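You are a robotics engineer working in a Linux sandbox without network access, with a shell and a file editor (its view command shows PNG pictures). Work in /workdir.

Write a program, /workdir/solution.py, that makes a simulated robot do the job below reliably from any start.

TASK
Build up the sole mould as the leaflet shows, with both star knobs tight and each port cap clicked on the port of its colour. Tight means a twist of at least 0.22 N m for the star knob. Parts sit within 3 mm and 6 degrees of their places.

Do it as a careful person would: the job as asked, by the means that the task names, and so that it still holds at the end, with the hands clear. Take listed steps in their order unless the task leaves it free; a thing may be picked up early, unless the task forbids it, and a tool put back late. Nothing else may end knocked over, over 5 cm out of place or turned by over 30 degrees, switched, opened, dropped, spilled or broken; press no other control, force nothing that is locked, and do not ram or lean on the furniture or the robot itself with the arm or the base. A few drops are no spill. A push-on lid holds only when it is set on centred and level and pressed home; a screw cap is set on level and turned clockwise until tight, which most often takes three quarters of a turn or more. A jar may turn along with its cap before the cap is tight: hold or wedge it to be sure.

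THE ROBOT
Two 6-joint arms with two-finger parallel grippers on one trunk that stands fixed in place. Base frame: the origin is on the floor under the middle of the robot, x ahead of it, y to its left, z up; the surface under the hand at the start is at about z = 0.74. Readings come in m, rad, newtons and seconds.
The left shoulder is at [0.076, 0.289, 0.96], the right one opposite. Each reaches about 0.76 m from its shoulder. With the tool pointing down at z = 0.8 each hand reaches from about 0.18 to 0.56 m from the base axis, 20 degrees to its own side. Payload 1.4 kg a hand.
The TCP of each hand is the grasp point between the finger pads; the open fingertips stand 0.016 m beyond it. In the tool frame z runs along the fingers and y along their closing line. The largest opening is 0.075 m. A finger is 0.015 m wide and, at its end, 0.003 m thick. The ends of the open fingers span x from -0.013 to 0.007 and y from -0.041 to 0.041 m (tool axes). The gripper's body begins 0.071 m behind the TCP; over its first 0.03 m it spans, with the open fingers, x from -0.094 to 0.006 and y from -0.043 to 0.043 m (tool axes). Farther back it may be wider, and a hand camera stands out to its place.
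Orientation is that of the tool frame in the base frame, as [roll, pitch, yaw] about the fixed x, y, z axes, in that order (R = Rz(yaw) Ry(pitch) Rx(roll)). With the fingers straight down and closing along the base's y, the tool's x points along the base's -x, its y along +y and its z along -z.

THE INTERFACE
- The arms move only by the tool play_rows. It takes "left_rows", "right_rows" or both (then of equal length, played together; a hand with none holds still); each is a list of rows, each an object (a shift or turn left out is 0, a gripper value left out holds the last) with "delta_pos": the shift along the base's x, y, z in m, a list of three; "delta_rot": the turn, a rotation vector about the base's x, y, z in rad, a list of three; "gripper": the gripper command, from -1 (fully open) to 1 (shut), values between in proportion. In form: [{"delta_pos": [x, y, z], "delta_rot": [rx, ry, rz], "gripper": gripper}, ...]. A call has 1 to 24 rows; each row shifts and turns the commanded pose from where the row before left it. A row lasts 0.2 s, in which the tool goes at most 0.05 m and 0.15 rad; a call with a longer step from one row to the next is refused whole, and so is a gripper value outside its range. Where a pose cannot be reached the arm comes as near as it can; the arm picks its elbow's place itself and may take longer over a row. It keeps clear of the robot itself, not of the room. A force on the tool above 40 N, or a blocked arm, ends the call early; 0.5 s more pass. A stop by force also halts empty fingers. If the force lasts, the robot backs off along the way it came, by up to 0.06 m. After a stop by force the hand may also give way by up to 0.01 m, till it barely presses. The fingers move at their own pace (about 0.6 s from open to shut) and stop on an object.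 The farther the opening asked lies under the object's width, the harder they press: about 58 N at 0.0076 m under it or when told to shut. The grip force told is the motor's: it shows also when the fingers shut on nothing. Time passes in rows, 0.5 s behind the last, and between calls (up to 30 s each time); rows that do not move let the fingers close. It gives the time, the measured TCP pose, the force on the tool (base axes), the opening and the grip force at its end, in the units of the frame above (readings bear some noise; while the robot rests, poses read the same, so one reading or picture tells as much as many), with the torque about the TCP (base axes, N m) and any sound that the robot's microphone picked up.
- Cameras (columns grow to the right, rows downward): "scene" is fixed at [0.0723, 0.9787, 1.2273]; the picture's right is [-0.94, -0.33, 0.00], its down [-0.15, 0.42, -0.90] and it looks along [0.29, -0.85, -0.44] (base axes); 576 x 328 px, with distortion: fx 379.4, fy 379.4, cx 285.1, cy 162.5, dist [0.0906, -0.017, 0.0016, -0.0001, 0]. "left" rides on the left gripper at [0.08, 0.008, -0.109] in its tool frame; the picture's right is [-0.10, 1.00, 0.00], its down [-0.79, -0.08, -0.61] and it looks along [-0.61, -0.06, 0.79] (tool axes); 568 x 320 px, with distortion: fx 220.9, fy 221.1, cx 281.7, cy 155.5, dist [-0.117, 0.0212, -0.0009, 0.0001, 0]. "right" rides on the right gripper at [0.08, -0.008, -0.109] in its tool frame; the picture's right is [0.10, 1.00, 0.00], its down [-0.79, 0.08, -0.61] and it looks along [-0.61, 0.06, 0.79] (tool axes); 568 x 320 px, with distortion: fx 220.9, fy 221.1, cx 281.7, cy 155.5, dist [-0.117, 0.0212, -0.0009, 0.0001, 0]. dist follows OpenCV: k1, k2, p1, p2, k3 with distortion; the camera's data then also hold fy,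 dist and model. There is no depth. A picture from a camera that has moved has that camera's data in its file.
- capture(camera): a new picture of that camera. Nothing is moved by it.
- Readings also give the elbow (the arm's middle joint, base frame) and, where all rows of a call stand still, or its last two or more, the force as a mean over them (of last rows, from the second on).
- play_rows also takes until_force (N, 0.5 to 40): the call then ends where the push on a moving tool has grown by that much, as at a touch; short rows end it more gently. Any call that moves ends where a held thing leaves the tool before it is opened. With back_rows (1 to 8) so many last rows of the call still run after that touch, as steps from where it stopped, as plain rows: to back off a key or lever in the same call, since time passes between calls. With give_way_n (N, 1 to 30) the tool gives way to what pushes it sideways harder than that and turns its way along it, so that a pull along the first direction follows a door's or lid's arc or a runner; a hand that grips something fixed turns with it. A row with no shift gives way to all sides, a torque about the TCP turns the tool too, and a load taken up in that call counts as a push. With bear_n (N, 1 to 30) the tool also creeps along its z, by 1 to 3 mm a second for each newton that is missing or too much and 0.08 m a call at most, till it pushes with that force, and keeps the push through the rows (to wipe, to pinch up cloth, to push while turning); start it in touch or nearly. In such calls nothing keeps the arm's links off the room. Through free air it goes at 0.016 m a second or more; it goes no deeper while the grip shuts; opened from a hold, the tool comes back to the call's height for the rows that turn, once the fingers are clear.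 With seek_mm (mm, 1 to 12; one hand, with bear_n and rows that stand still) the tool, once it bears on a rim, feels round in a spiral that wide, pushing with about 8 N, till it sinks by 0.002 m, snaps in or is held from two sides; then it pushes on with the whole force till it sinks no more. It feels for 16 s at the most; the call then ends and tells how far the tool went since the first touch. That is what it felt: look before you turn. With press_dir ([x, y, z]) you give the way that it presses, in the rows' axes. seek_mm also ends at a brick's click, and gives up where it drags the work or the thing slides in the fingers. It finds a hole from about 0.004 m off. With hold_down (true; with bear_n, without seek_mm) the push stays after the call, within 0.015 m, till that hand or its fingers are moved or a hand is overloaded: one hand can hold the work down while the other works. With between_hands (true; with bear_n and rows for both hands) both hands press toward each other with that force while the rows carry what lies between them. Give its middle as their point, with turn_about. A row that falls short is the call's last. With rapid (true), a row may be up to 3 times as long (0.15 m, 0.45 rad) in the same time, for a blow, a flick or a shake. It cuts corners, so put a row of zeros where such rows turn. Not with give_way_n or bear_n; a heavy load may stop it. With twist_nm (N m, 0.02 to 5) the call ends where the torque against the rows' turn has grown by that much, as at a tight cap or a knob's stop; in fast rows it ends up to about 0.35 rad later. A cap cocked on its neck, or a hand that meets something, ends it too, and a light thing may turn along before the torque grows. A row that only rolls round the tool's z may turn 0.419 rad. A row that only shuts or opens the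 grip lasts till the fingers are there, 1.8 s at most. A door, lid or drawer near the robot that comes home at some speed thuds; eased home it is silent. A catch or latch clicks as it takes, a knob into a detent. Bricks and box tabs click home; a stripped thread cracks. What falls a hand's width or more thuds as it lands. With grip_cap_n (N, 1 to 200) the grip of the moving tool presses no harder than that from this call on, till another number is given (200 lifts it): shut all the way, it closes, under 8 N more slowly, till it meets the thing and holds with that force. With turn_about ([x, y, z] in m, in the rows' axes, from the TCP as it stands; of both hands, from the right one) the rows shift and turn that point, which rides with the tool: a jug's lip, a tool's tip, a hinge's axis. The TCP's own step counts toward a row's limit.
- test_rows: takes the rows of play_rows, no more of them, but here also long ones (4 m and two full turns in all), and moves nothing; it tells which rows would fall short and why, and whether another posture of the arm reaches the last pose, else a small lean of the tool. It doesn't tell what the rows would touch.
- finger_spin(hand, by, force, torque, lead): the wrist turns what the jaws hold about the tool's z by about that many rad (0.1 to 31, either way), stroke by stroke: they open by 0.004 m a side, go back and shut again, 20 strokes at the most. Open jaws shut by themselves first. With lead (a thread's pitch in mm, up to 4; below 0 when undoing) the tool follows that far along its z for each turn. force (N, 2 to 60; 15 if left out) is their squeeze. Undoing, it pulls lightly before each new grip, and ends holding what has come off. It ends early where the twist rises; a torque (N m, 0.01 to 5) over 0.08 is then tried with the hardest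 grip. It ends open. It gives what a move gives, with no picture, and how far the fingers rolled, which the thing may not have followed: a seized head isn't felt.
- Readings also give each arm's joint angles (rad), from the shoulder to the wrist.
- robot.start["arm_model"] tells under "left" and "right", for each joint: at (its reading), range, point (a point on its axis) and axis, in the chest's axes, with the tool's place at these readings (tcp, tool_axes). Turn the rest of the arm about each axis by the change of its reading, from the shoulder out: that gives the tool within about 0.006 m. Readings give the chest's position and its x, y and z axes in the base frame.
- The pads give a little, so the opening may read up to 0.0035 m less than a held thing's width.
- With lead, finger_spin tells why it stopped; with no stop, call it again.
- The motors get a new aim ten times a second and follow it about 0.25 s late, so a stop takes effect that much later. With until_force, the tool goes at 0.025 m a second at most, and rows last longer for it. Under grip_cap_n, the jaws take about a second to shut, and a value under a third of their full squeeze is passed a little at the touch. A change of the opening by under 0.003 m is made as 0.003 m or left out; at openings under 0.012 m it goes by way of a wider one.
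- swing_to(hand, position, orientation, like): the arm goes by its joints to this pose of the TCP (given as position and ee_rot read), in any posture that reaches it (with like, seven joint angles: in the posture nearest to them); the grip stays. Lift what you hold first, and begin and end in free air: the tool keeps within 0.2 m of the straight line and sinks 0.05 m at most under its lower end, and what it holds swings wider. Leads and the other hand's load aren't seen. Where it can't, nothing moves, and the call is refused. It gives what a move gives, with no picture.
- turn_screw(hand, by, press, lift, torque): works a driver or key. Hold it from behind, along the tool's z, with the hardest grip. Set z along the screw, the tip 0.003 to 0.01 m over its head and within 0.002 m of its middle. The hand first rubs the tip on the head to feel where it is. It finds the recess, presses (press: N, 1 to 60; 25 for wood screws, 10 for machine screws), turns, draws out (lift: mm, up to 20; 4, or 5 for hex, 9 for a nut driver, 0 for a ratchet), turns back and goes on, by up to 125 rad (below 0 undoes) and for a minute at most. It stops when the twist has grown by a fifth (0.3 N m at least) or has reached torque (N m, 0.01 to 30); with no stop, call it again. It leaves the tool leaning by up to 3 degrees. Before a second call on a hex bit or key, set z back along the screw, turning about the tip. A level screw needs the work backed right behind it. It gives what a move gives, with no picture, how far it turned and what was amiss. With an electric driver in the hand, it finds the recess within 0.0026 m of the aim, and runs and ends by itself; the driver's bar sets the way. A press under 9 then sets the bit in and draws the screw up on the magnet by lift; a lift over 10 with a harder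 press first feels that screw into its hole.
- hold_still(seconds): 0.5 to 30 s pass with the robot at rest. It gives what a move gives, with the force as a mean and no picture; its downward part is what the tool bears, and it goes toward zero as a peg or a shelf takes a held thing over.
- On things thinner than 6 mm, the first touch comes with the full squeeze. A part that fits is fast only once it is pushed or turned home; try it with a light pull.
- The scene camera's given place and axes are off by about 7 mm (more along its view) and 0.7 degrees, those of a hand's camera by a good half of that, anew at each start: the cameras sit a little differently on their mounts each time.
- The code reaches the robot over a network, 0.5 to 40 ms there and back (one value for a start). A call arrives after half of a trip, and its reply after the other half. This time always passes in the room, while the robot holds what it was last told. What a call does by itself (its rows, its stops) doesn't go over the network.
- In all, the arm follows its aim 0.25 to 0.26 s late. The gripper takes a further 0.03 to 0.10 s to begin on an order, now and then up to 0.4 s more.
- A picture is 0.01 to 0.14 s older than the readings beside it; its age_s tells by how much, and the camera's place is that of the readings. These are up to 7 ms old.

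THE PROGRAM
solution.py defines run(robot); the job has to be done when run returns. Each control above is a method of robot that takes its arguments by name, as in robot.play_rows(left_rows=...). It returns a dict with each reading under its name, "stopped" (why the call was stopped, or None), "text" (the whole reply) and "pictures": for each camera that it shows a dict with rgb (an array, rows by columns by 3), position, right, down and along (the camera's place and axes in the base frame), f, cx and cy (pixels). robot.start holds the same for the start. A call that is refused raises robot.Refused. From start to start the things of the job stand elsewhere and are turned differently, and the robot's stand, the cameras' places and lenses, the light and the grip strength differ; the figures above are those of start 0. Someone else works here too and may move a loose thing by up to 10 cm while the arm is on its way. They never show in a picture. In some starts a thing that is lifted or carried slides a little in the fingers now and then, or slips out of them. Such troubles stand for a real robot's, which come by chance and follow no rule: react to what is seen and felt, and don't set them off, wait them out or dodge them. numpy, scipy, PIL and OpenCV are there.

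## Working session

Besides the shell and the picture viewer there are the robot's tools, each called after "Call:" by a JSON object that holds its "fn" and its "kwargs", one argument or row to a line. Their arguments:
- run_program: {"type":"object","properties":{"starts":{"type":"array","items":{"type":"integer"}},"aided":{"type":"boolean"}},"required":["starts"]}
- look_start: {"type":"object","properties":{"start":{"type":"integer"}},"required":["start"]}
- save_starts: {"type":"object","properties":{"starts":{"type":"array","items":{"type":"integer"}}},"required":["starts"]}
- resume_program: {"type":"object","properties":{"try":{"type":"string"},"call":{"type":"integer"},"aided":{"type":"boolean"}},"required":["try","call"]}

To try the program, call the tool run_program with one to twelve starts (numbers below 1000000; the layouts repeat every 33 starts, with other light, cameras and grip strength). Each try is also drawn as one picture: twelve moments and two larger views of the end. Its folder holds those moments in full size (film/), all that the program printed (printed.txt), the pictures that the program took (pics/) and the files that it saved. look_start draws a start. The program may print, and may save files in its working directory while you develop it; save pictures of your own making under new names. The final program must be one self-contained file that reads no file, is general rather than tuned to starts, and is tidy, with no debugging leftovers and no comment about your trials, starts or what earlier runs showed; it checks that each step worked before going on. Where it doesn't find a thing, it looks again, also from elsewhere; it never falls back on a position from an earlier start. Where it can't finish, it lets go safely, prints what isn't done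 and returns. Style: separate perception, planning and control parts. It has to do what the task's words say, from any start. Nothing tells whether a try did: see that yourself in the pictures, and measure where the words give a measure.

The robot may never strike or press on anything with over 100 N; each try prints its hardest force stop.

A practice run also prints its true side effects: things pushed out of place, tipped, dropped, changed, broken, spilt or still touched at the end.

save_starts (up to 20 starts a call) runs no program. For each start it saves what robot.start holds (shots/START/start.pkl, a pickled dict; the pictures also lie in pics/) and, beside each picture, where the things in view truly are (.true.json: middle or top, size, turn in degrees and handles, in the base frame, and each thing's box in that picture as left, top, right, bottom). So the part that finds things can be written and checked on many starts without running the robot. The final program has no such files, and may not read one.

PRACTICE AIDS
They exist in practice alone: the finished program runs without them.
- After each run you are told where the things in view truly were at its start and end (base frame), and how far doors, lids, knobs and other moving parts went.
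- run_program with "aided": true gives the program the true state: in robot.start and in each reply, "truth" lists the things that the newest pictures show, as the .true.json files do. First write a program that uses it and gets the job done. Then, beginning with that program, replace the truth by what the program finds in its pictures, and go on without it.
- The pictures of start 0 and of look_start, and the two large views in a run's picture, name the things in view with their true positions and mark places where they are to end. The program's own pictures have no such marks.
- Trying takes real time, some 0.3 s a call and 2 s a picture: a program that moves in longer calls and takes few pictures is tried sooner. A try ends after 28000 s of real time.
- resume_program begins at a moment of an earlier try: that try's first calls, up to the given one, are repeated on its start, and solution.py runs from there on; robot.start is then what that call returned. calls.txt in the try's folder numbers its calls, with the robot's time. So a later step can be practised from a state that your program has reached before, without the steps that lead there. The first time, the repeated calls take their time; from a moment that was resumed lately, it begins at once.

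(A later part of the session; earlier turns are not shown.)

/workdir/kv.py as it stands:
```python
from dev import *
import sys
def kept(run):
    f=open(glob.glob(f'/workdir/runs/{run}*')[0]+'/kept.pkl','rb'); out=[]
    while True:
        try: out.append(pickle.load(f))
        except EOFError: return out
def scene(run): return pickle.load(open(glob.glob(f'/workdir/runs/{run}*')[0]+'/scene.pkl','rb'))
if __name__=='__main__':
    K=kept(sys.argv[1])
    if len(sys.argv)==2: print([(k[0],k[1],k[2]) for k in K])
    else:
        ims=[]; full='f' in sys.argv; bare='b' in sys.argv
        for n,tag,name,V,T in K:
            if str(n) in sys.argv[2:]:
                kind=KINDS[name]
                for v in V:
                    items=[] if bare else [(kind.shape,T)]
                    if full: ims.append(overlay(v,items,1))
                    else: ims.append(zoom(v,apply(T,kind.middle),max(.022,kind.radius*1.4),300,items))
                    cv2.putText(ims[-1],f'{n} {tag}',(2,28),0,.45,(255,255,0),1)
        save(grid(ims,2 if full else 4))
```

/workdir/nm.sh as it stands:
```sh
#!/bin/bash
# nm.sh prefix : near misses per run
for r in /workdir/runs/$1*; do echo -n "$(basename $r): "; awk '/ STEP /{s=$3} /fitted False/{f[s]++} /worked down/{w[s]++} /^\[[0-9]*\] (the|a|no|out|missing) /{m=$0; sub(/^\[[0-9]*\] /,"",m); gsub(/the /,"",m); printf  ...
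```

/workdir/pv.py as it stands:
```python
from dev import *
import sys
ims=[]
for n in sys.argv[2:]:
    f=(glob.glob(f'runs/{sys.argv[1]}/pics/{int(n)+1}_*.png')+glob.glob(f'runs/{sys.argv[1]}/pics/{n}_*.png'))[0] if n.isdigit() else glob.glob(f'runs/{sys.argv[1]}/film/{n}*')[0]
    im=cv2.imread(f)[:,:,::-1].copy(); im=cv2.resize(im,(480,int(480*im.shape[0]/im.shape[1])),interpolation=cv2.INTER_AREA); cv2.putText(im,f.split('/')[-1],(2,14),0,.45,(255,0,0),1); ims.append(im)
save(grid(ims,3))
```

Call:
{"fn": "run_program", "kwargs": {
  "starts": [36,37,38,40,41,42,43,44,45,46,47,68],
  "aided": true
}}

```text
start 36: the program ran to its end; ended at 2128 s after 1620 calls; force stops 0; side effects: none; picture: runs/036_start36/film.png
truly, at the start (base frame, m): mould base middle [0.466, 0.255, 0.775], turned -90.0 degrees; outer side ring middle [0.333, 0.589, 0.76], turned -95.0 degrees; inner side ring middle [0.416, 0.582, 0.76], turned -95.0 degrees; core plate middle [0.522, 0.572, 0.774], turned -95.0 degrees; heel insert middle [0.335, 0.043, 0.754], turned 147.0 degrees; waist insert middle [0.319, -0.052, 0.754], turned -126.0 degrees; toe insert middle [0.387, -0.153, 0.754], turned -161.0 degrees; vent plug middle [0.414, 0.092, 0.747], turned -46.0 degrees; guide pin middle [0.565, 0.05, 0.777], turned -90.0 degrees; guide pin middle [0.565, 0.008, 0.777], turned -90.0 degrees; guide pin middle [0.565, -0.034, 0.777], turned -90.0 degrees; guide pin middle [0.565, -0.076, 0.777], turned -90.0 degrees; sprue bush middle [0.618, -0.084, 0.751], turned 16.0 degrees; clamp collar middle [0.435, 0.002, 0.752], turned -90.0 degrees; clamp collar middle [0.435, -0.054, 0.752], turned -90.0 degrees; star knob middle [0.498, 0.04, 0.76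], turned -90.0 degrees
truly, at the end (base frame, m): mould base middle [0.466, 0.255, 0.775], turned -90.0 degrees; outer side ring middle [0.438, 0.255, 0.774], turned -90.0 degrees; inner side ring middle [0.493, 0.255, 0.774], turned -90.0 degrees; core plate middle [0.465, 0.255, 0.8], turned -90.0 degrees; guide pin middle [0.423, 0.335, 0.775], turned 101.0 degrees; guide pin middle [0.424, 0.175, 0.775], turned -146.0 degrees; guide pin middle [0.508, 0.175, 0.775], turned -123.0 degrees; sprue bush middle [0.466, 0.205, 0.797], turned 19.0 degrees; clamp collar middle [0.466, 0.368, 0.798], turned 133.0 degrees; clamp collar middle [0.466, 0.142, 0.798], turned -22.0 degrees; star knob middle [0.465, 0.368, 0.814], turned 179.0 degrees; star knob middle [0.466, 0.142, 0.814], turned -45.0 degrees; red port cap middle [0.409, 0.373, 0.774], turned 14.0 degrees; blue port cap middle [0.41, 0.137, 0.774], turned 110.0 degrees; mould plate board middle [0.442, 0.579, 0.75], turned -95.0 degrees
left 0

start 37: the program ran to its end; ended at 1730 s after 1366 calls; force stops 0; side effects: none; picture: runs/036_start37/film.png
truly, at the start (base frame, m): mould base middle [0.346, 0.306, 0.775], turned -92.0 degrees; outer side ring middle [0.2, 0.642, 0.76], turned 83.0 degrees; inner side ring middle [0.324, 0.605, 0.76], turned -90.0 degrees; core plate middle [0.43, 0.605, 0.774], turned -90.0 degrees; heel insert middle [0.207, 0.122, 0.754], turned 131.0 degrees; waist insert middle [0.241, 0.005, 0.754], turned 169.0 degrees; toe insert middle [0.223, -0.09, 0.754], turned 24.0 degrees; vent plug middle [0.384, 0.144, 0.747], turned 21.0 degrees; guide pin middle [0.465, 0.1, 0.777], turned -90.0 degrees; guide pin middle [0.465, 0.058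, 0.777], turned -90.0 degrees; guide pin middle [0.465, 0.016, 0.777], turned -90.0 degrees; guide pin middle [0.465, -0.026, 0.777], turned -90.0 degrees; sprue bush middle [0.339, -0.004, 0.759], turned 177.0 degrees; clamp collar middle [0.319, 0.042, 0.752], turned 52.0 degrees; clamp collar middle [0.312, -0.008, 0.752], turned 172.0 degrees; star knob middle [0.398, 0.09, 0.76], turned -90.0 degrees
truly, at the end (base frame, m): mould base middle [0.346, 0.306, 0.775], turned -92.0 degrees; outer side ring middle [0.319, 0.307, 0.774], turned -92.0 degrees; inner side ring middle [0.374, 0.305, 0.774], turned -92.0 degrees; core plate middle [0.347, 0.307, 0.8], turned -92.0 degrees; guide pin middle [0.308, 0.388, 0.775], turned 144.0 degrees; guide pin middle [0.392, 0.384, 0.775], turned 144.0 degrees; guide pin middle [0.301, 0.228, 0.775], turned 144.0 degrees; guide pin middle [0.385, 0.224, 0.775], turned 99.0 degrees; sprue bush middle [0.345, 0.257, 0.797], turned -140.0 degrees; clamp collar middle [0.351, 0.419, 0.798], turned -57.0 degrees; clamp collar middle [0.342, 0.194, 0.798], turned 168.0 degrees; star knob middle [0.342, 0.193, 0.815], turned -1.0 degrees; star knob middle [0.351, 0.419, 0.815], turned 144.0 degrees; red port cap middle [0.296, 0.427, 0.774], turned 27.0 degrees; blue port cap middle [0.285, 0.191, 0.774], turned 163.0 degrees; mould plate board middle [0.35, 0.605, 0.75], turned -90.0 degrees
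left 0

start 38: the program ran to its end; ended at 2311 s after 1721 calls; force stops 0; side effects: none; picture: runs/036_start38/film.png
truly, at the start (base frame, m): mould base middle [0.484, 0.154, 0.775], turned -87.0 degrees; outer side ring middle [0.342, 0.449, 0.76], turned -84.0 degrees; inner side ring middle [0.425, 0.458, 0.76], turned -84.0 degrees; core plate middle [0.53, 0.468, 0.774], turned -84.0 degrees; heel insert middle [0.51, -0.26, 0.754], turned -19.0 degrees; waist insert middle [0.362, -0.15, 0.754], turned -90.0 degrees; toe insert middle [0.32, -0.245, 0.754], turned -129.0 degrees; vent plug middle [0.445, -0.111, 0.755], turned -51.0 degrees; guide pin middle [0.565, -0.05, 0.777], turned -90.0 degrees; guide pin middle [0.565, -0.092, 0.777], turned -90.0 degrees; guide pin middle [0.565, -0.134, 0.777], turned -90.0 degrees; guide pin middle [0.565, -0.176, 0.777], turned -90.0 degrees; sprue bush middle [0.447, -0.207, 0.759], turned 113.0 degrees; clamp collar middle [0.482, -0.011, 0.748], turned -84.0 degrees; clamp collar middle [0.624, -0.222, 0.744], turned -3.0 degrees; star knob middle [0.498, -0.06, 0.76], turned -90.0 degrees
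truly, at the end (base frame, m): mould base middle [0.484, 0.154, 0.775], turned -87.0 degrees; outer side ring middle [0.456, 0.152, 0.774], turned -87.0 degrees; inner side ring middle [0.512, 0.155, 0.774], turned -87.0 degrees; core plate middle [0.484, 0.153, 0.8], turned -88.0 degrees; guide pin middle [0.529, 0.076, 0.775], turned -31.0 degrees; guide pin middle [0.446, 0.072, 0.775], turned -31.0 degrees; sprue bush middle [0.486, 0.103, 0.797], turned 115.0 degrees; clamp collar middle [0.479, 0.267, 0.798], turned 38.0 degrees; clamp collar middle [0.49, 0.041, 0.798], turned -2.0 degrees; star knob middle [0.479, 0.267, 0.814], turned -38.0 degrees; star knob middle [0.489, 0.041, 0.814], turned 30.0 degrees; blue port cap middle [0.434, 0.033, 0.774], turned 28.0 degrees; mould plate board middle [0.451, 0.46, 0.75], turned -84.0 degrees; mould parts board middle [0.45, -0.15, 0.751], turned -90.0 degrees
left 0

start 40: the program ran to its end; ended at 2025 s after 1553 calls; force stops 0; side effects: none; picture: runs/036_start40/film.png
truly, at the start (base frame, m): mould base middle [0.357, 0.145, 0.775], turned -143.0 degrees; outer side ring middle [0.284, 0.45, 0.76], turned -83.0 degrees; inner side ring middle [0.367, 0.46, 0.76], turned -83.0 degrees; core plate middle [0.473, 0.473, 0.774], turned -83.0 degrees; heel insert middle [0.277, -0.065, 0.754], turned -150.0 degrees; waist insert middle [0.312, -0.15, 0.754], turned -90.0 degrees; toe insert middle [0.312, -0.233, 0.754], turned -90.0 degrees; vent plug middle [0.368, -0.031, 0.755], turned -70.0 degrees; guide pin middle [0.515, -0.05, 0.777], turned -90.0 degrees; guide pin middle [0.515, -0.092, 0.777], turned -90.0 degrees; guide pin middle [0.515, -0.134, 0.777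], turned -90.0 degrees; guide pin middle [0.515, -0.176, 0.777], turned -90.0 degrees; sprue bush middle [0.375, -0.172, 0.759], turned 69.0 degrees; clamp collar middle [0.36, -0.085, 0.752], turned -26.0 degrees; clamp collar middle [0.254, -0.256, 0.752], turned -100.0 degrees; star knob middle [0.43, -0.062, 0.76], turned 129.0 degrees
truly, at the end (base frame, m): mould base middle [0.357, 0.145, 0.775], turned -143.0 degrees; outer side ring middle [0.34, 0.167, 0.774], turned -143.0 degrees; inner side ring middle [0.374, 0.123, 0.774], turned -144.0 degrees; core plate middle [0.356, 0.145, 0.8], turned -144.0 degrees; guide pin middle [0.396, 0.226, 0.775], turned -155.0 degrees; guide pin middle [0.446, 0.159, 0.775], turned -133.0 degrees; guide pin middle [0.267, 0.131, 0.775], turned -42.0 degrees; guide pin middle [0.317, 0.064, 0.775], turned -87.0 degrees; sprue bush middle [0.316, 0.115, 0.797], turned 137.0 degrees; clamp collar middle [0.448, 0.213, 0.798], turned 3.0 degrees; clamp collar middle [0.266, 0.078, 0.798], turned -167.0 degrees; star knob middle [0.448, 0.212, 0.814], turned -21.0 degrees; star knob middle [0.266, 0.078, 0.814], turned -169.0 degrees; red port cap middle [0.418, 0.26, 0.774], turned 30.0 degrees; blue port cap middle [0.229, 0.12, 0.774], turned -130.0 degrees; mould plate board middle [0.393, 0.463, 0.75], turned -83.0 degrees
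left 0

start 41: the program ran to its end; ended at 2290 s after 1704 calls; force stops 0; side effects: none; picture: runs/036_start41/film.png
truly, at the start (base frame, m): mould base middle [0.448, 0.143, 0.775], turned 13.0 degrees; outer side ring middle [0.333, 0.487, 0.76], turned -87.0 degrees; inner side ring middle [0.416, 0.49, 0.76], turned -87.0 degrees; core plate middle [0.522, 0.495, 0.774], turned -87.0 degrees; heel insert middle [0.303, -0.054, 0.754], turned -85.0 degrees; waist insert middle [0.362, -0.15, 0.754], turned -90.0 degrees; toe insert middle [0.367, -0.255, 0.754], turned 54.0 degrees; vent plug middle [0.417, -0.121, 0.755], turned -93.0 degrees; guide pin middle [0.565, -0.05, 0.777], turned -90.0 degrees; guide pin middle [0.565, -0.092, 0.777], turned -90.0 degrees; guide pin middle [0.565, -0.134, 0.777], turned -90.0 degrees; guide pin middle [0.565, -0.176, 0.777], turned -90.0 degrees; sprue bush middle [0.597, -0.255, 0.759], turned 39.0 degrees; clamp collar middle [0.373, -0.04, 0.752], turned -133.0 degrees; clamp collar middle [0.435, -0.154, 0.752], turned -90.0 degrees; star knob middle [0.498, -0.06, 0.76], turned -90.0 degrees
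truly, at the end (base frame, m): mould base middle [0.448, 0.143, 0.775], turned 13.0 degrees; outer side ring middle [0.454, 0.116, 0.774], turned 13.0 degrees; inner side ring middle [0.441, 0.171, 0.774], turned 14.0 degrees; core plate middle [0.448, 0.144, 0.8], turned 13.0 degrees; guide pin middle [0.516, 0.203, 0.775], turned -43.0 degrees; guide pin middle [0.535, 0.121, 0.775], turned -109.0 degrees; sprue bush middle [0.497, 0.155, 0.797], turned -160.0 degrees; clamp collar middle [0.558, 0.169, 0.798], turned 112.0 degrees; star knob middle [0.558, 0.17, 0.814], turned -16.0 degrees; blue port cap middle [0.575, 0.116, 0.774], turned -178.0 degrees; mould plate board middle [0.442, 0.492, 0.75], turned -87.0 degrees; mould parts board middle [0.45, -0.15, 0.751], turned -90.0 degrees
left 0

start 42: the program ran to its end; ended at 1979 s after 1538 calls; force stops 0; side effects: none; picture: runs/036_start42/film.png
truly, at the start (base frame, m): mould base middle [0.446, 0.311, 0.775], turned 161.0 degrees; outer side ring middle [0.312, 0.662, 0.76], turned 105.0 degrees; inner side ring middle [0.424, 0.605, 0.76], turned -90.0 degrees; core plate middle [0.53, 0.605, 0.774], turned -90.0 degrees; heel insert middle [0.315, 0.093, 0.754], turned 176.0 degrees; waist insert middle [0.334, -0.002, 0.754], turned 58.0 degrees; toe insert middle [0.363, -0.095, 0.754], turned -88.0 degrees; vent plug middle [0.45, 0.137, 0.747], turned -14.0 degrees; guide pin middle [0.561, 0.094, 0.777], turned -88.0 degrees; guide pin middle [0.562, 0.052, 0.777], turned -88.0 degrees; guide pin middle [0.563, 0.01, 0.777], turned -88.0 degrees; guide pin middle [0.564, -0.032, 0.777], turned -88.0 degrees; sprue bush middle [0.439, -0.101, 0.759], turned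 -9.0 degrees; clamp collar middle [0.375, 0.1, 0.752], turned -104.0 degrees; clamp collar middle [0.429, -0.029, 0.752], turned 153.0 degrees; star knob middle [0.494, 0.082, 0.76], turned -88.0 degrees
truly, at the end (base frame, m): mould base middle [0.446, 0.311, 0.775], turned 161.0 degrees; outer side ring middle [0.456, 0.337, 0.774], turned 161.0 degrees; inner side ring middle [0.437, 0.285, 0.774], turned 161.0 degrees; core plate middle [0.446, 0.311, 0.8], turned 161.0 degrees; guide pin middle [0.384, 0.377, 0.775], turned 82.0 degrees; guide pin middle [0.536, 0.325, 0.775], turned -75.0 degrees; guide pin middle [0.357, 0.297, 0.775], turned -143.0 degrees; guide pin middle [0.508, 0.245, 0.775], turned -166.0 degrees; sprue bush middle [0.399, 0.327, 0.797], turned -98.0 degrees; clamp collar middle [0.34, 0.348, 0.798], turned -105.0 degrees; clamp collar middle [0.553, 0.274, 0.798], turned -173.0 degrees; star knob middle [0.34, 0.347, 0.814], turned -156.0 degrees; star knob middle [0.553, 0.274, 0.814], turned 62.0 degrees; red port cap middle [0.576, 0.326, 0.774], turned 175.0 degrees; blue port cap middle [0.353, 0.402, 0.774], turned 115.0 degrees; mould plate board middle [0.45, 0.605, 0.75], turned -90.0 degrees
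left 0

start 43: the program ran to its end; ended at 2077 s after 1679 calls; force stops 0; side effects: none; picture: runs/036_start43/film.png
truly, at the start (base frame, m): mould base middle [0.409, 0.149, 0.775], turned -179.0 degrees; outer side ring middle [0.286, 0.506, 0.76], turned -95.0 degrees; inner side ring middle [0.355, 0.49, 0.76], turned 86.0 degrees; core plate middle [0.475, 0.489, 0.774], turned -95.0 degrees; heel insert middle [0.305, -0.059, 0.754], turned -67.0 degrees; waist insert middle [0.312, -0.15, 0.754], turned -90.0 degrees; toe insert middle [0.278, -0.253, 0.754], turned -43.0 degrees; vent plug middle [0.385, -0.045, 0.755], turned -90.0 degrees; guide pin middle [0.515, -0.05, 0.777], turned -90.0 degrees; guide pin middle [0.515, -0.092, 0.777], turned -90.0 degrees; guide pin middle [0.515, -0.134, 0.777], turned -90.0 degrees; guide pin middle [0.515, -0.176, 0.777], turned -90.0 degrees; sprue bush middle [0.463, -0.21, 0.759], turned 167.0 degrees; clamp collar middle [0.433, -0.004, 0.744], turned -149.0 degrees; clamp collar middle [0.397, -0.147, 0.752], turned -33.0 degrees; star knob middle [0.448, -0.06, 0.76], turned -90.0 degrees
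truly, at the end (base frame, m): mould base middle [0.409, 0.149, 0.775], turned -179.0 degrees; outer side ring middle [0.408, 0.177, 0.774], turned -179.0 degrees; inner side ring middle [0.409, 0.122, 0.774], turned -179.0 degrees; core plate middle [0.408, 0.149, 0.801], turned -179.0 degrees; guide pin middle [0.488, 0.193, 0.775], turned -145.0 degrees; guide pin middle [0.328, 0.19, 0.775], turned -55.0 degrees; guide pin middle [0.489, 0.109, 0.775], turned -122.0 degrees; guide pin middle [0.329, 0.106, 0.775], turned -78.0 degrees; sprue bush middle [0.358, 0.149, 0.797], turned 170.0 degrees; clamp collar middle [0.295, 0.147, 0.798], turned 159.0 degrees; star knob middle [0.296, 0.147, 0.815], turned 57.0 degrees; red port cap middle [0.525, 0.208, 0.774], turned 111.0 degrees; blue port cap middle [0.289, 0.203, 0.774], turned 114.0 degrees; mould plate board middle [0.395, 0.496, 0.75], turned -95.0 degrees; mould parts board middle [0.4, -0.15, 0.751], turned -90.0 degrees
left 0

start 44: the program ran to its end; ended at 1828 s after 1395 calls; force stops 0; side effects: none; picture: runs/036_start44/film.png
truly, at the start (base frame, m): mould base middle [0.357, 0.182, 0.775], turned -9.0 degrees; outer side ring middle [0.282, 0.492, 0.76], turned -86.0 degrees; inner side ring middle [0.365, 0.498, 0.76], turned -86.0 degrees; core plate middle [0.471, 0.506, 0.774], turned -86.0 degrees; heel insert middle [0.274, 0.037, 0.752], turned -93.0 degrees; waist insert middle [0.311, -0.086, 0.754], turned 3.0 degrees; toe insert middle [0.326, -0.163, 0.754], turned -4.0 degrees; vent plug middle [0.379, -0.059, 0.755], turned 91.0 degrees; guide pin middle [0.515, 0.0, 0.777], turned -90.0 degrees; guide pin middle [0.515, -0.042, 0.777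], turned -90.0 degrees; guide pin middle [0.515, -0.084, 0.777], turned -90.0 degrees; guide pin middle [0.515, -0.126, 0.777], turned -90.0 degrees; sprue bush middle [0.515, -0.185, 0.765], turned -90.0 degrees; clamp collar middle [0.399, 0.051, 0.744], turned -60.0 degrees; clamp collar middle [0.385, -0.104, 0.752], turned -90.0 degrees; star knob middle [0.448, -0.01, 0.76], turned -90.0 degrees
truly, at the end (base frame, m): mould base middle [0.357, 0.182, 0.775], turned -9.0 degrees; outer side ring middle [0.353, 0.154, 0.774], turned -9.0 degrees; inner side ring middle [0.362, 0.209, 0.774], turned -9.0 degrees; core plate middle [0.357, 0.181, 0.801], turned -9.0 degrees; guide pin middle [0.285, 0.236, 0.775], turned 48.0 degrees; guide pin middle [0.443, 0.211, 0.775], turned -65.0 degrees; guide pin middle [0.43, 0.128, 0.775], turned -110.0 degrees; sprue bush middle [0.406, 0.173, 0.797], turned -69.0 degrees; clamp collar middle [0.245, 0.2, 0.798], turned 6.0 degrees; clamp collar middle [0.469, 0.165, 0.798], turned 117.0 degrees; star knob middle [0.245, 0.199, 0.814], turned 167.0 degrees; star knob middle [0.469, 0.164, 0.815], turned 13.0 degrees; red port cap middle [0.232, 0.145, 0.774], turned -90.0 degrees; blue port cap middle [0.465, 0.108, 0.774], turned 80.0 degrees; mould plate board middle [0.391, 0.5, 0.75], turned -86.0 degrees; mould parts board middle [0.401, -0.1, 0.751], turned -90.0 degrees
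left 0

start 45: the program ran to its end; ended at 1990 s after 1608 calls; force stops 0; side effects: none; picture: runs/036_start45/film.png
truly, at the start (base frame, m): mould base middle [0.461, 0.255, 0.775], turned -158.0 degrees; outer side ring middle [0.342, 0.613, 0.76], turned -100.0 degrees; inner side ring middle [0.424, 0.598, 0.76], turned -100.0 degrees; core plate middle [0.529, 0.579, 0.774], turned -100.0 degrees; heel insert middle [0.334, 0.064, 0.754], turned 150.0 degrees; waist insert middle [0.362, -0.05, 0.754], turned -90.0 degrees; toe insert middle [0.3, -0.127, 0.754], turned -178.0 degrees; vent plug middle [0.414, 0.069, 0.755], turned 145.0 degrees; guide pin middle [0.565, 0.05, 0.777], turned -90.0 degrees; guide pin middle [0.565, 0.008, 0.777], turned -90.0 degrees; guide pin middle [0.565, -0.034, 0.777], turned -90.0 degrees; guide pin middle [0.565, -0.076, 0.777], turned -90.0 degrees; sprue bush middle [0.611, -0.103, 0.752], turned 54.0 degrees; clamp collar middle [0.435, 0.024, 0.752], turned 32.0 degrees; clamp collar middle [0.491, -0.155, 0.752], turned -36.0 degrees; star knob middle [0.498, 0.04, 0.76], turned -90.0 degrees
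truly, at the end (base frame, m): mould base middle [0.461, 0.255, 0.775], turned -158.0 degrees; outer side ring middle [0.451, 0.28, 0.774], turned -159.0 degrees; core plate middle [0.461, 0.255, 0.801], turned -159.0 degrees; guide pin middle [0.52, 0.323, 0.775], turned -147.0 degrees; guide pin middle [0.371, 0.265, 0.775], turned -168.0 degrees; guide pin middle [0.55, 0.245, 0.775], turned -125.0 degrees; sprue bush middle [0.415, 0.237, 0.797], turned 100.0 degrees; clamp collar middle [0.565, 0.297, 0.798], turned 44.0 degrees; clamp collar middle [0.356, 0.214, 0.798], turned 120.0 degrees; star knob middle [0.566, 0.297, 0.814], turned -57.0 degrees; star knob middle [0.355, 0.214, 0.815], turned -140.0 degrees; red port cap middle [0.55, 0.351, 0.774], turned -133.0 degrees; blue port cap middle [0.33, 0.264, 0.774], turned 106.0 degrees; mould plate board middle [0.45, 0.593, 0.75], turned -100.0 degrees
left 0

start 46: the program ran to its end; ended at 2073 s after 1624 calls; force stops 0; side effects: none; picture: runs/036_start46/film.png
truly, at the start (base frame, m): mould base middle [0.384, 0.21, 0.775], turned 179.0 degrees; outer side ring middle [0.285, 0.454, 0.76], turned -84.0 degrees; inner side ring middle [0.368, 0.463, 0.76], turned -84.0 degrees; core plate middle [0.474, 0.474, 0.774], turned -84.0 degrees; heel insert middle [0.258, -0.003, 0.754], turned 93.0 degrees; waist insert middle [0.293, -0.079, 0.754], turned -100.0 degrees; toe insert middle [0.296, -0.2, 0.754], turned 56.0 degrees; vent plug middle [0.426, -0.055, 0.755], turned 149.0 degrees; guide pin middle [0.515, 0.0, 0.777], turned -90.0 degrees; guide pin middle [0.515, -0.042, 0.777], turned -90.0 degrees; guide pin middle [0.515, -0.084, 0.777], turned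 -90.0 degrees; guide pin middle [0.515, -0.126, 0.777], turned -90.0 degrees; sprue bush middle [0.578, -0.197, 0.751], turned -26.0 degrees; clamp collar middle [0.385, -0.048, 0.752], turned -90.0 degrees; clamp collar middle [0.391, -0.183, 0.752], turned 24.0 degrees; star knob middle [0.448, -0.01, 0.76], turned -90.0 degrees
truly, at the end (base frame, m): mould base middle [0.384, 0.21, 0.775], turned 179.0 degrees; outer side ring middle [0.385, 0.238, 0.774], turned 179.0 degrees; inner side ring middle [0.384, 0.183, 0.774], turned 179.0 degrees; core plate middle [0.385, 0.21, 0.8], turned 179.0 degrees; guide pin middle [0.305, 0.254, 0.775], turned 123.0 degrees; guide pin middle [0.465, 0.251, 0.775], turned -148.0 degrees; guide pin middle [0.304, 0.17, 0.775], turned -170.0 degrees; guide pin middle [0.464, 0.167, 0.775], turned -125.0 degrees; sprue bush middle [0.334, 0.212, 0.797], turned 111.0 degrees; clamp collar middle [0.271, 0.213, 0.798], turned 120.0 degrees; clamp collar middle [0.497, 0.209, 0.798], turned -88.0 degrees; star knob middle [0.497, 0.209, 0.814], turned -59.0 degrees; star knob middle [0.271, 0.212, 0.814], turned 58.0 degrees; red port cap middle [0.503, 0.264, 0.774], turned -108.0 degrees; blue port cap middle [0.267, 0.268, 0.774], turned -166.0 degrees; mould plate board middle [0.394, 0.466, 0.75], turned -84.0 degrees
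left 0

start 47: the program ran to its end; ended at 2018 s after 1537 calls; force stops 0; side effects: none; picture: runs/036_start47/film.png
truly, at the start (base frame, m): mould base middle [0.397, 0.203, 0.775], turned 41.0 degrees; outer side ring middle [0.294, 0.513, 0.76], turned -88.0 degrees; inner side ring middle [0.377, 0.516, 0.76], turned -88.0 degrees; core plate middle [0.483, 0.52, 0.774], turned -88.0 degrees; heel insert middle [0.284, 0.008, 0.754], turned 174.0 degrees; waist insert middle [0.272, -0.094, 0.754], turned 2.0 degrees; toe insert middle [0.356, -0.205, 0.754], turned -4.0 degrees; vent plug middle [0.378, -0.028, 0.755], turned 5.0 degrees; guide pin middle [0.513, -0.005, 0.777], turned -92.0 degrees; guide pin middle [0.511, -0.047, 0.777], turned -92.0 degrees; guide pin middle [0.51, -0.089, 0.777], turned -92.0 degrees; guide pin middle [0.508, -0.131, 0.777], turned -92.0 degrees; sprue bush middle [0.575, -0.13, 0.751], turned -116.0 degrees; clamp collar middle [0.332, -0.073, 0.752], turned -84.0 degrees; clamp collar middle [0.287, -0.175, 0.752], turned 34.0 degrees; star knob middle [0.437, -0.03, 0.76], turned 159.0 degrees
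truly, at the end (base frame, m): mould base middle [0.397, 0.203, 0.775], turned 41.0 degrees; outer side ring middle [0.415, 0.182, 0.774], turned 40.0 degrees; inner side ring middle [0.379, 0.224, 0.774], turned 41.0 degrees; core plate middle [0.397, 0.203, 0.8], turned 41.0 degrees; guide pin middle [0.431, 0.287, 0.775], turned -16.0 degrees; guide pin middle [0.485, 0.223, 0.775], turned -37.0 degrees; guide pin middle [0.364, 0.119, 0.775], turned -83.0 degrees; sprue bush middle [0.559, -0.089, 0.752], turned 89.0 degrees; clamp collar middle [0.483, 0.277, 0.798], turned 123.0 degrees; clamp collar middle [0.312, 0.129, 0.798], turned -48.0 degrees; star knob middle [0.483, 0.276, 0.814], turned 156.0 degrees; star knob middle [0.311, 0.13, 0.814], turned 16.0 degrees; red port cap middle [0.38, -0.14, 0.757], turned -176.0 degrees; blue port cap middle [0.342, -0.113, 0.757], turned 94.0 degrees; mould plate board middle [0.403, 0.517, 0.75], turned -88.0 degrees; mould parts board middle [0.394, -0.1, 0.751], turned -92.0 degrees
STOP Trouble('the sprue does not go onto its seat')
left 4

start 68: the program ran to its end; ended at 1774 s after 1373 calls; force stops 0; side effects: none; picture: runs/036_start68/film.png
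truly, at the start (base frame, m): mould base middle [0.373, 0.157, 0.775], turned -28.0 degrees; outer side ring middle [0.284, 0.444, 0.76], turned -80.0 degrees; inner side ring middle [0.366, 0.458, 0.76], turned -80.0 degrees; core plate middle [0.471, 0.476, 0.774], turned -80.0 degrees; heel insert middle [0.241, -0.047, 0.752], turned -32.0 degrees; waist insert middle [0.312, -0.15, 0.754], turned -90.0 degrees; toe insert middle [0.274, -0.252, 0.754], turned 85.0 degrees; vent plug middle [0.385, -0.045, 0.755], turned -90.0 degrees; guide pin middle [0.515, -0.05, 0.777], turned -90.0 degrees; guide pin middle [0.515, -0.092, 0.777], turned -90.0 degrees; guide pin middle [0.515, -0.134, 0.777], turned -90.0 degrees; guide pin middle [0.515, -0.176, 0.777], turned -90.0 degrees; sprue bush middle [0.569, -0.191, 0.751], turned -50.0 degrees; clamp collar middle [0.368, -0.09, 0.752], turned 11.0 degrees; clamp collar middle [0.349, -0.212, 0.752], turned -27.0 degrees; star knob middle [0.428, -0.047, 0.76], turned -67.0 degrees
truly, at the end (base frame, m): mould base middle [0.373, 0.157, 0.775], turned -28.0 degrees; outer side ring middle [0.36, 0.133, 0.774], turned -28.0 degrees; inner side ring middle [0.386, 0.182, 0.774], turned -28.0 degrees; core plate middle [0.374, 0.157, 0.8], turned -28.0 degrees; guide pin middle [0.322, 0.232, 0.775], turned -84.0 degrees; guide pin middle [0.464, 0.157, 0.775], turned -39.0 degrees; guide pin middle [0.425, 0.083, 0.775], turned -84.0 degrees; sprue bush middle [0.417, 0.133, 0.797], turned -21.0 degrees; clamp collar middle [0.274, 0.21, 0.798], turned -79.0 degrees; clamp collar middle [0.474, 0.104, 0.798], turned 79.0 degrees; star knob middle [0.273, 0.21, 0.814], turned 94.0 degrees; star knob middle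 [0.473, 0.105, 0.814], turned -52.0 degrees; red port cap middle [0.243, 0.162, 0.774], turned -151.0 degrees; blue port cap middle [0.452, 0.053, 0.774], turned 83.0 degrees; mould plate board middle [0.392, 0.462, 0.75], turned -80.0 degrees; mould parts board middle [0.4, -0.15, 0.751], turned -90.0 degrees
left 0
```

```bash
cd /workdir; ./nm.sh 036; grep -n "STEP 1[1-7]\|knob [TF]" runs/036_start47/log.txt | cut -c1-80; awk '/ STEP 11/{n++} n>=2' runs/036_start47/log.txt | sed 's/  */ /g' | cut -c1-130 | head -50
```

```text
036_start36: 4:pin is no longer there; 4:pin is no longer there; f4=4 f12=3 | [] real 3559 cpu 114 MB 211
036_start37: f12=3 | [] real 3192 cpu 92 MB 213
036_start38: 12:collar is no longer there; f4=3 f14=4 | [] real 3861 cpu 129 MB 210
036_start40: 6:pin is no longer there; 17:blue cap does not go in; f11=3 f17=3 | [] real 3699 cpu 103 MB 214
036_start41: 5:gone knob; 16:red cap is no longer there; | [] real 3919 cpu 129 MB 216
036_start42: f13=2 | [] real 3478 cpu 107 MB 208
036_start43: 3:vent does not go in; 17:tight; f2=2 f3=10 | [] real 3447 cpu 116 MB 218
036_start44: 4:gone knob; | [] real 3230 cpu 111 MB 216
036_start45: f1=2 f2=2 f6=3 | [] real 3456 cpu 114 MB 199
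036_start46: 2:toe does not go in; f2=10 | [] real 3457 cpu 115 MB 214
036_start47: 10:part has slipped out; 11:sprue is no longer there; 11:sprue is no longer there; 11:sprue is no longer there; 11:sprue is no longer there; 11:sprue is no longer there; 11:sprue is no longer there; 11:sprue is no longer there; 11:sprue is no longer there; 11:sprue is no longer there; 11:sprue is no longer there; 11:sprue is no longer there; 11:sprue is no longer there; w9=2 | ['knob', 'knob', 'red cap', 'blue cap'] 
036_start68: :missing heel; | [] real 3285 cpu 104 MB 217
302:[712] STEP 11 sprue t 871.4
337:[795] STEP 12 collar t 968.7
367:[853] STEP 13 collar t 1034.6
393:[904] STEP 14 knob t 1094.2
414:[949] STEP 15 knob t 1149.8
444:[1069] knob False 2.4
457:[1173] knob True 0.5
463:[1215] knob True 0.7
465:[1225] knob True 0.6
467:[1236] knob True 0.6
469:[1247] knob True 0.6
471:[1247] STEP 11 sprue t 1638.9
[1247] STEP 11 sprue t 1638.9
[1252] on seat 2 0.12 paint 0.00 ends 0.0 height -0.1
[1259] on seat 4 0.06 paint 0.00 ends 0.0 height 0.2
[1267] inspect sprue ['0.10'] paint 0.00 ends 0.0 lean 0 [ 0.4 -0.1 0.1]
[1400] inspect sprue ['0.87', '0.86'] paint 0.99 ends 0.0 lean 90 [ 0.2 -0.2 -0. ]
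[1400] sprue right tight False cost 7.0 tilt 45 touch [0. 0. 8.]
[1404] before 0.21 paint 0.92 [-0.3 0.1 -0.1 -0. -0. 0. ]
[1404] the sprue is no longer there
[1411] inspect sprue ['0.88', '0.89'] paint 0.99 ends 0.0 lean 90 [ 0.3 0.7 -0.1]
[1411] sprue right tight False cost 7.1 tilt 45 touch [0. 0. 8.]
[1416] before 0.15 paint 0.94 [-0.2 -0.5 -0.1 -0. -0. 0.3]
[1416] the sprue is no longer there
[1422] inspect sprue ['0.78', '0.79'] paint 0.99 ends 0.0 lean 90 [-0.1 -1.5 0.2]
[1422] sprue right tight False cost 7.0 tilt 45 touch [0. 0. 8.]
[1427] before 0.15 paint 0.94 [-0.2 -0.1 -0. -0. 0. -0.2]
[1427] the sprue is no longer there
[1433] inspect sprue ['0.92', '0.94'] paint 0.99 ends 0.0 lean 90 [ 0.2 1.4 -0.3]
[1433] sprue right tight False cost 7.1 tilt 45 touch [0. 0. 8.]
[1437] before 0.24 paint 0.95 [-0.2 -1.1 -0.1 -0. -0. 0.3]
[1437] the sprue is no longer there
[1444] inspect sprue ['0.91', '0.85'] paint 0.99 ends 0.0 lean 89 [ 0.2 0. -0.4]
[1444] sprue right tight False cost 7.3 tilt 44 touch [0. 0. 8.]
[1449] before 0.35 paint 0.87 [-1.6 -1.1 -0.3 -0. -0. 0.1]
[1449] the sprue is no longer there
[1457] inspect sprue ['0.79', '0.79'] paint 0.99 ends 0.0 lean 90 [-0.4 -1.5 0.8]
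[1457] sprue right tight False cost 7.0 tilt 45 touch [0. 0. 8.]
[1461] before 0.26 paint 0.94 [ 0. 0.4 -0. -0. -0. -0. ]
[1461] the sprue is no longer there
[1468] inspect sprue ['0.87', '0.87'] paint 0.99 ends 0.0 lean 90 [ 0.2 1.7 -0.8]
[1468] sprue right tight False cost 7.3 tilt 45 touch [0. 0. 8.]
[1473] before 0.19 paint 0.92 [-0.4 -0.4 -0.1 -0. -0. -0.1]
[1473] the sprue is no longer there
[1482] inspect sprue ['0.82', '0.82'] paint 0.99 ends 0.0 lean 90 [ 0.1 -0.6 0.2]
[1482] sprue right tight False cost 7.2 tilt 45 touch [0. 0. 8.]
[1487] before 0.27 paint 0.96 [-0.1 -0.2 -0.1 -0. -0. 0.2]
[1487] the sprue is no longer there
[1495] inspect sprue ['0.84', '0.83'] paint 0.99 ends 0.0 lean 90 [-0.2 -0.8 0.4]
[1495] sprue right tight False cost 7.0 tilt 45 touch [0. 0. 8.]
[1499] before 0.23 paint 0.94 [ 0.1 0.4 -0.1 -0. -0. -0.2]
[1499] the sprue is no longer there
[1506] inspect sprue ['0.84', '0.85'] paint 0.99 ends 0.0 lean 90 [ 0.1 1. -0.3]
[1506] sprue right tight False cost 7.1 tilt 45 touch [0. 0. 8.]
[1510] before 0.21 paint 0.94 [-0.3 -0.5 -0.1 -0. -0. -0. ]
[1510] the sprue is no longer there
[1518] inspect sprue ['0.85', '0.87'] paint 0.99 ends 0.0 lean 90 [ 0. -0.6 0.3]
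[1518] sprue right tight False cost 7.0 tilt 45 touch [0. 0. 8.]
[1522] before 0.26 paint 0.92 [-0.4 0.3 -0.1 -0. -0. 0.1]
[1522] the sprue is no longer there
[1531] inspect sprue ['0.85', '0.84'] paint 0.99 ends 0.0 lean 90 [-0.3 0. 0.1]
[1531] sprue right tight False cost 7.0 tilt 45 touch [0. 0. 8.]
```

```bash
cd /workdir; python kv.py 036_start47 1400 1404 1416 1449; awk '$1>=1060 && $1<=1250' runs/036_start47/texts.txt | grep "twist_nm\|heard" | cut -c1-60,200-330 | tail -22; awk '$1>=1060 && $1<=1250' runs/036_start47/texts.txt | grep "heard" | cut -c1-400
```

```text
1066 play_rows [('left_rows', 18), ('twist_nm', 0.5)] None F
1078 play_rows [('left_rows', 24), ('twist_nm', 0.5)] None F
1087 play_rows [('left_rows', 24), ('twist_nm', 0.5)] None F
1094 play_rows [('left_rows', 24), ('twist_nm', 0.5)] None F
1101 play_rows [('left_rows', 24), ('twist_nm', 0.5)] None F
1110 play_rows [('left_rows', 24), ('twist_nm', 0.5)] None F
1119 play_rows [('left_rows', 24), ('twist_nm', 0.5)] None F
1127 play_rows [('left_rows', 24), ('twist_nm', 0.5)] None F
1136 play_rows [('left_rows', 24), ('twist_nm', 0.5)] None F
1144 play_rows [('left_rows', 24), ('twist_nm', 0.5)] None F
1152 play_rows [('left_rows', 24), ('twist_nm', 0.5)] None F
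1161 play_rows [('left_rows', 24), ('twist_nm', 0.5)] None F
1170 play_rows [('left_rows', 24), ('twist_nm', 0.5)] stoppe0.02] w0.0319 | stopped in row 18 (left hand): the torque grew by the amount asked; the commanded pose is now the measured one
1182 play_rows [('left_rows', 13), ('twist_nm', 1.0)] None F
1194 play_rows [('left_rows', 24), ('twist_nm', 0.5)] None F
1203 play_rows [('left_rows', 24), ('twist_nm', 0.5)] None F
1212 play_rows [('left_rows', 24), ('twist_nm', 0.5)] stoppe-0.02] w0.0322 | stopped in row 18 (left hand): the torque grew by the amount asked; the commanded pose is now the measured one
1222 play_rows [('left_rows', 24), ('twist_nm', 0.5)] stoppe] w0.032 | stopped in row 9 (left hand): the torque grew by the amount asked; the commanded pose is now the measured one
1233 play_rows [('left_rows', 24), ('twist_nm', 0.5)] stoppe4] w0.0319 | stopped in row 2 (left hand): the torque grew by the amount asked; the commanded pose is now the measured one
1244 play_rows [('left_rows', 24), ('twist_nm', 0.5)] stoppe.08] w0.032 | stopped in row 2 (left hand): the torque grew by the amount asked; the commanded pose is now the measured one
```

View /workdir/v/a.png

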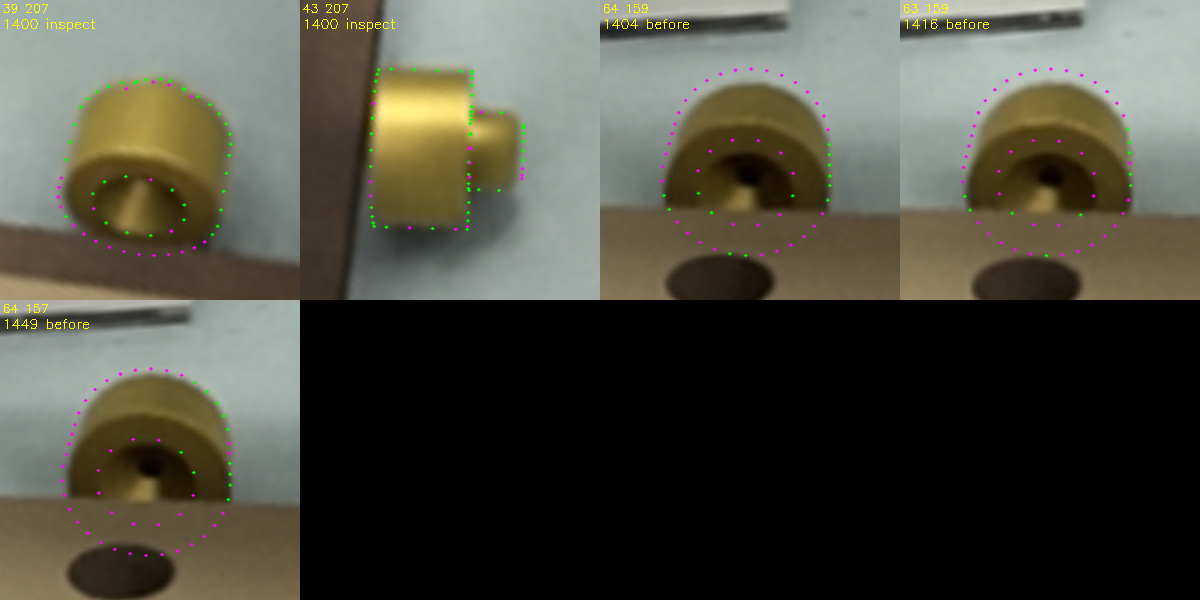

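```bash
cd /workdir; cat trk.py; python trk.py 036_start47 "(50,0,40)" 940 1255 1
```

```text
from kv import *
K=kept(sys.argv[1]); sc=scene(sys.argv[1]); X=apply(sc.base,np.array(eval(sys.argv[2]))*MM); ims=[]; last=-99
for n,tag,name,V,T in K:
    if int(sys.argv[3])<=n<=int(sys.argv[4]) and tag not in('truth',):
        W=[v for v in V if v.shows(X[None],v.blockers).all() and norm(v.camera[:3,3]-X)<.6]
        if W and n-last>=int(sys.argv[5]):
            last=n; ims.append(zoom(W[-1],X,float(sys.argv[6]) if len(sys.argv)>6 else .045,200)); cv2.putText(ims[-1],f'{n} {tag}',(2,14),0,.45,(255,0,0),1)
save(grid(ims[:18],6))
```

View /workdir/v/a.png

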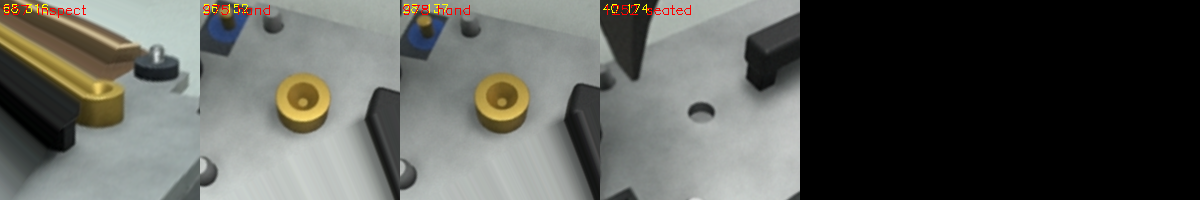

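```bash
cd /workdir; grep capture runs/036_start47/calls.txt | awk '$2>1190 && $2<1645' | tr '\n' ';'; python pv.py 036_start47 $(grep capture runs/036_start47/calls.txt | awk '$2>1200 && $2<1636 {print $1}' | tr '\n' ' ')
```

```text
994 1201.0 s capture;997 1206.1 s capture;1073 1350.1 s capture;1178 1545.7 s capture;1188 1559.8 s capture;1218 1609.2 s capture;1229 1622.0 s capture;1239 1631.0 s capture;1249 1639.6 s capture;1252 1643.9 s capture;Traceback (most recent call last):
  File "/workdir/pv.py", line 5, in <module>
    f=(glob.glob(f'runs/{sys.argv[1]}/pics/{int(n)+1}_*.png')+glob.glob(f'runs/{sys.argv[1]}/pics/{n}_*.png'))[0] if n.isdigit() else glob.glob(f'runs/{sys.argv[1]}/film/{n}*')[0]
      ~~~~~~~~~~~~~~~~~~~~~~~~~~~~~~~~~~~~~~~~~~~~~~~~~~~~~~~~~~~~~~~~~~~~~~~~~~~~~~~~~~~~~~~~~~~~~~~~~~~~~~~~^^^
IndexError: list index out of range
```

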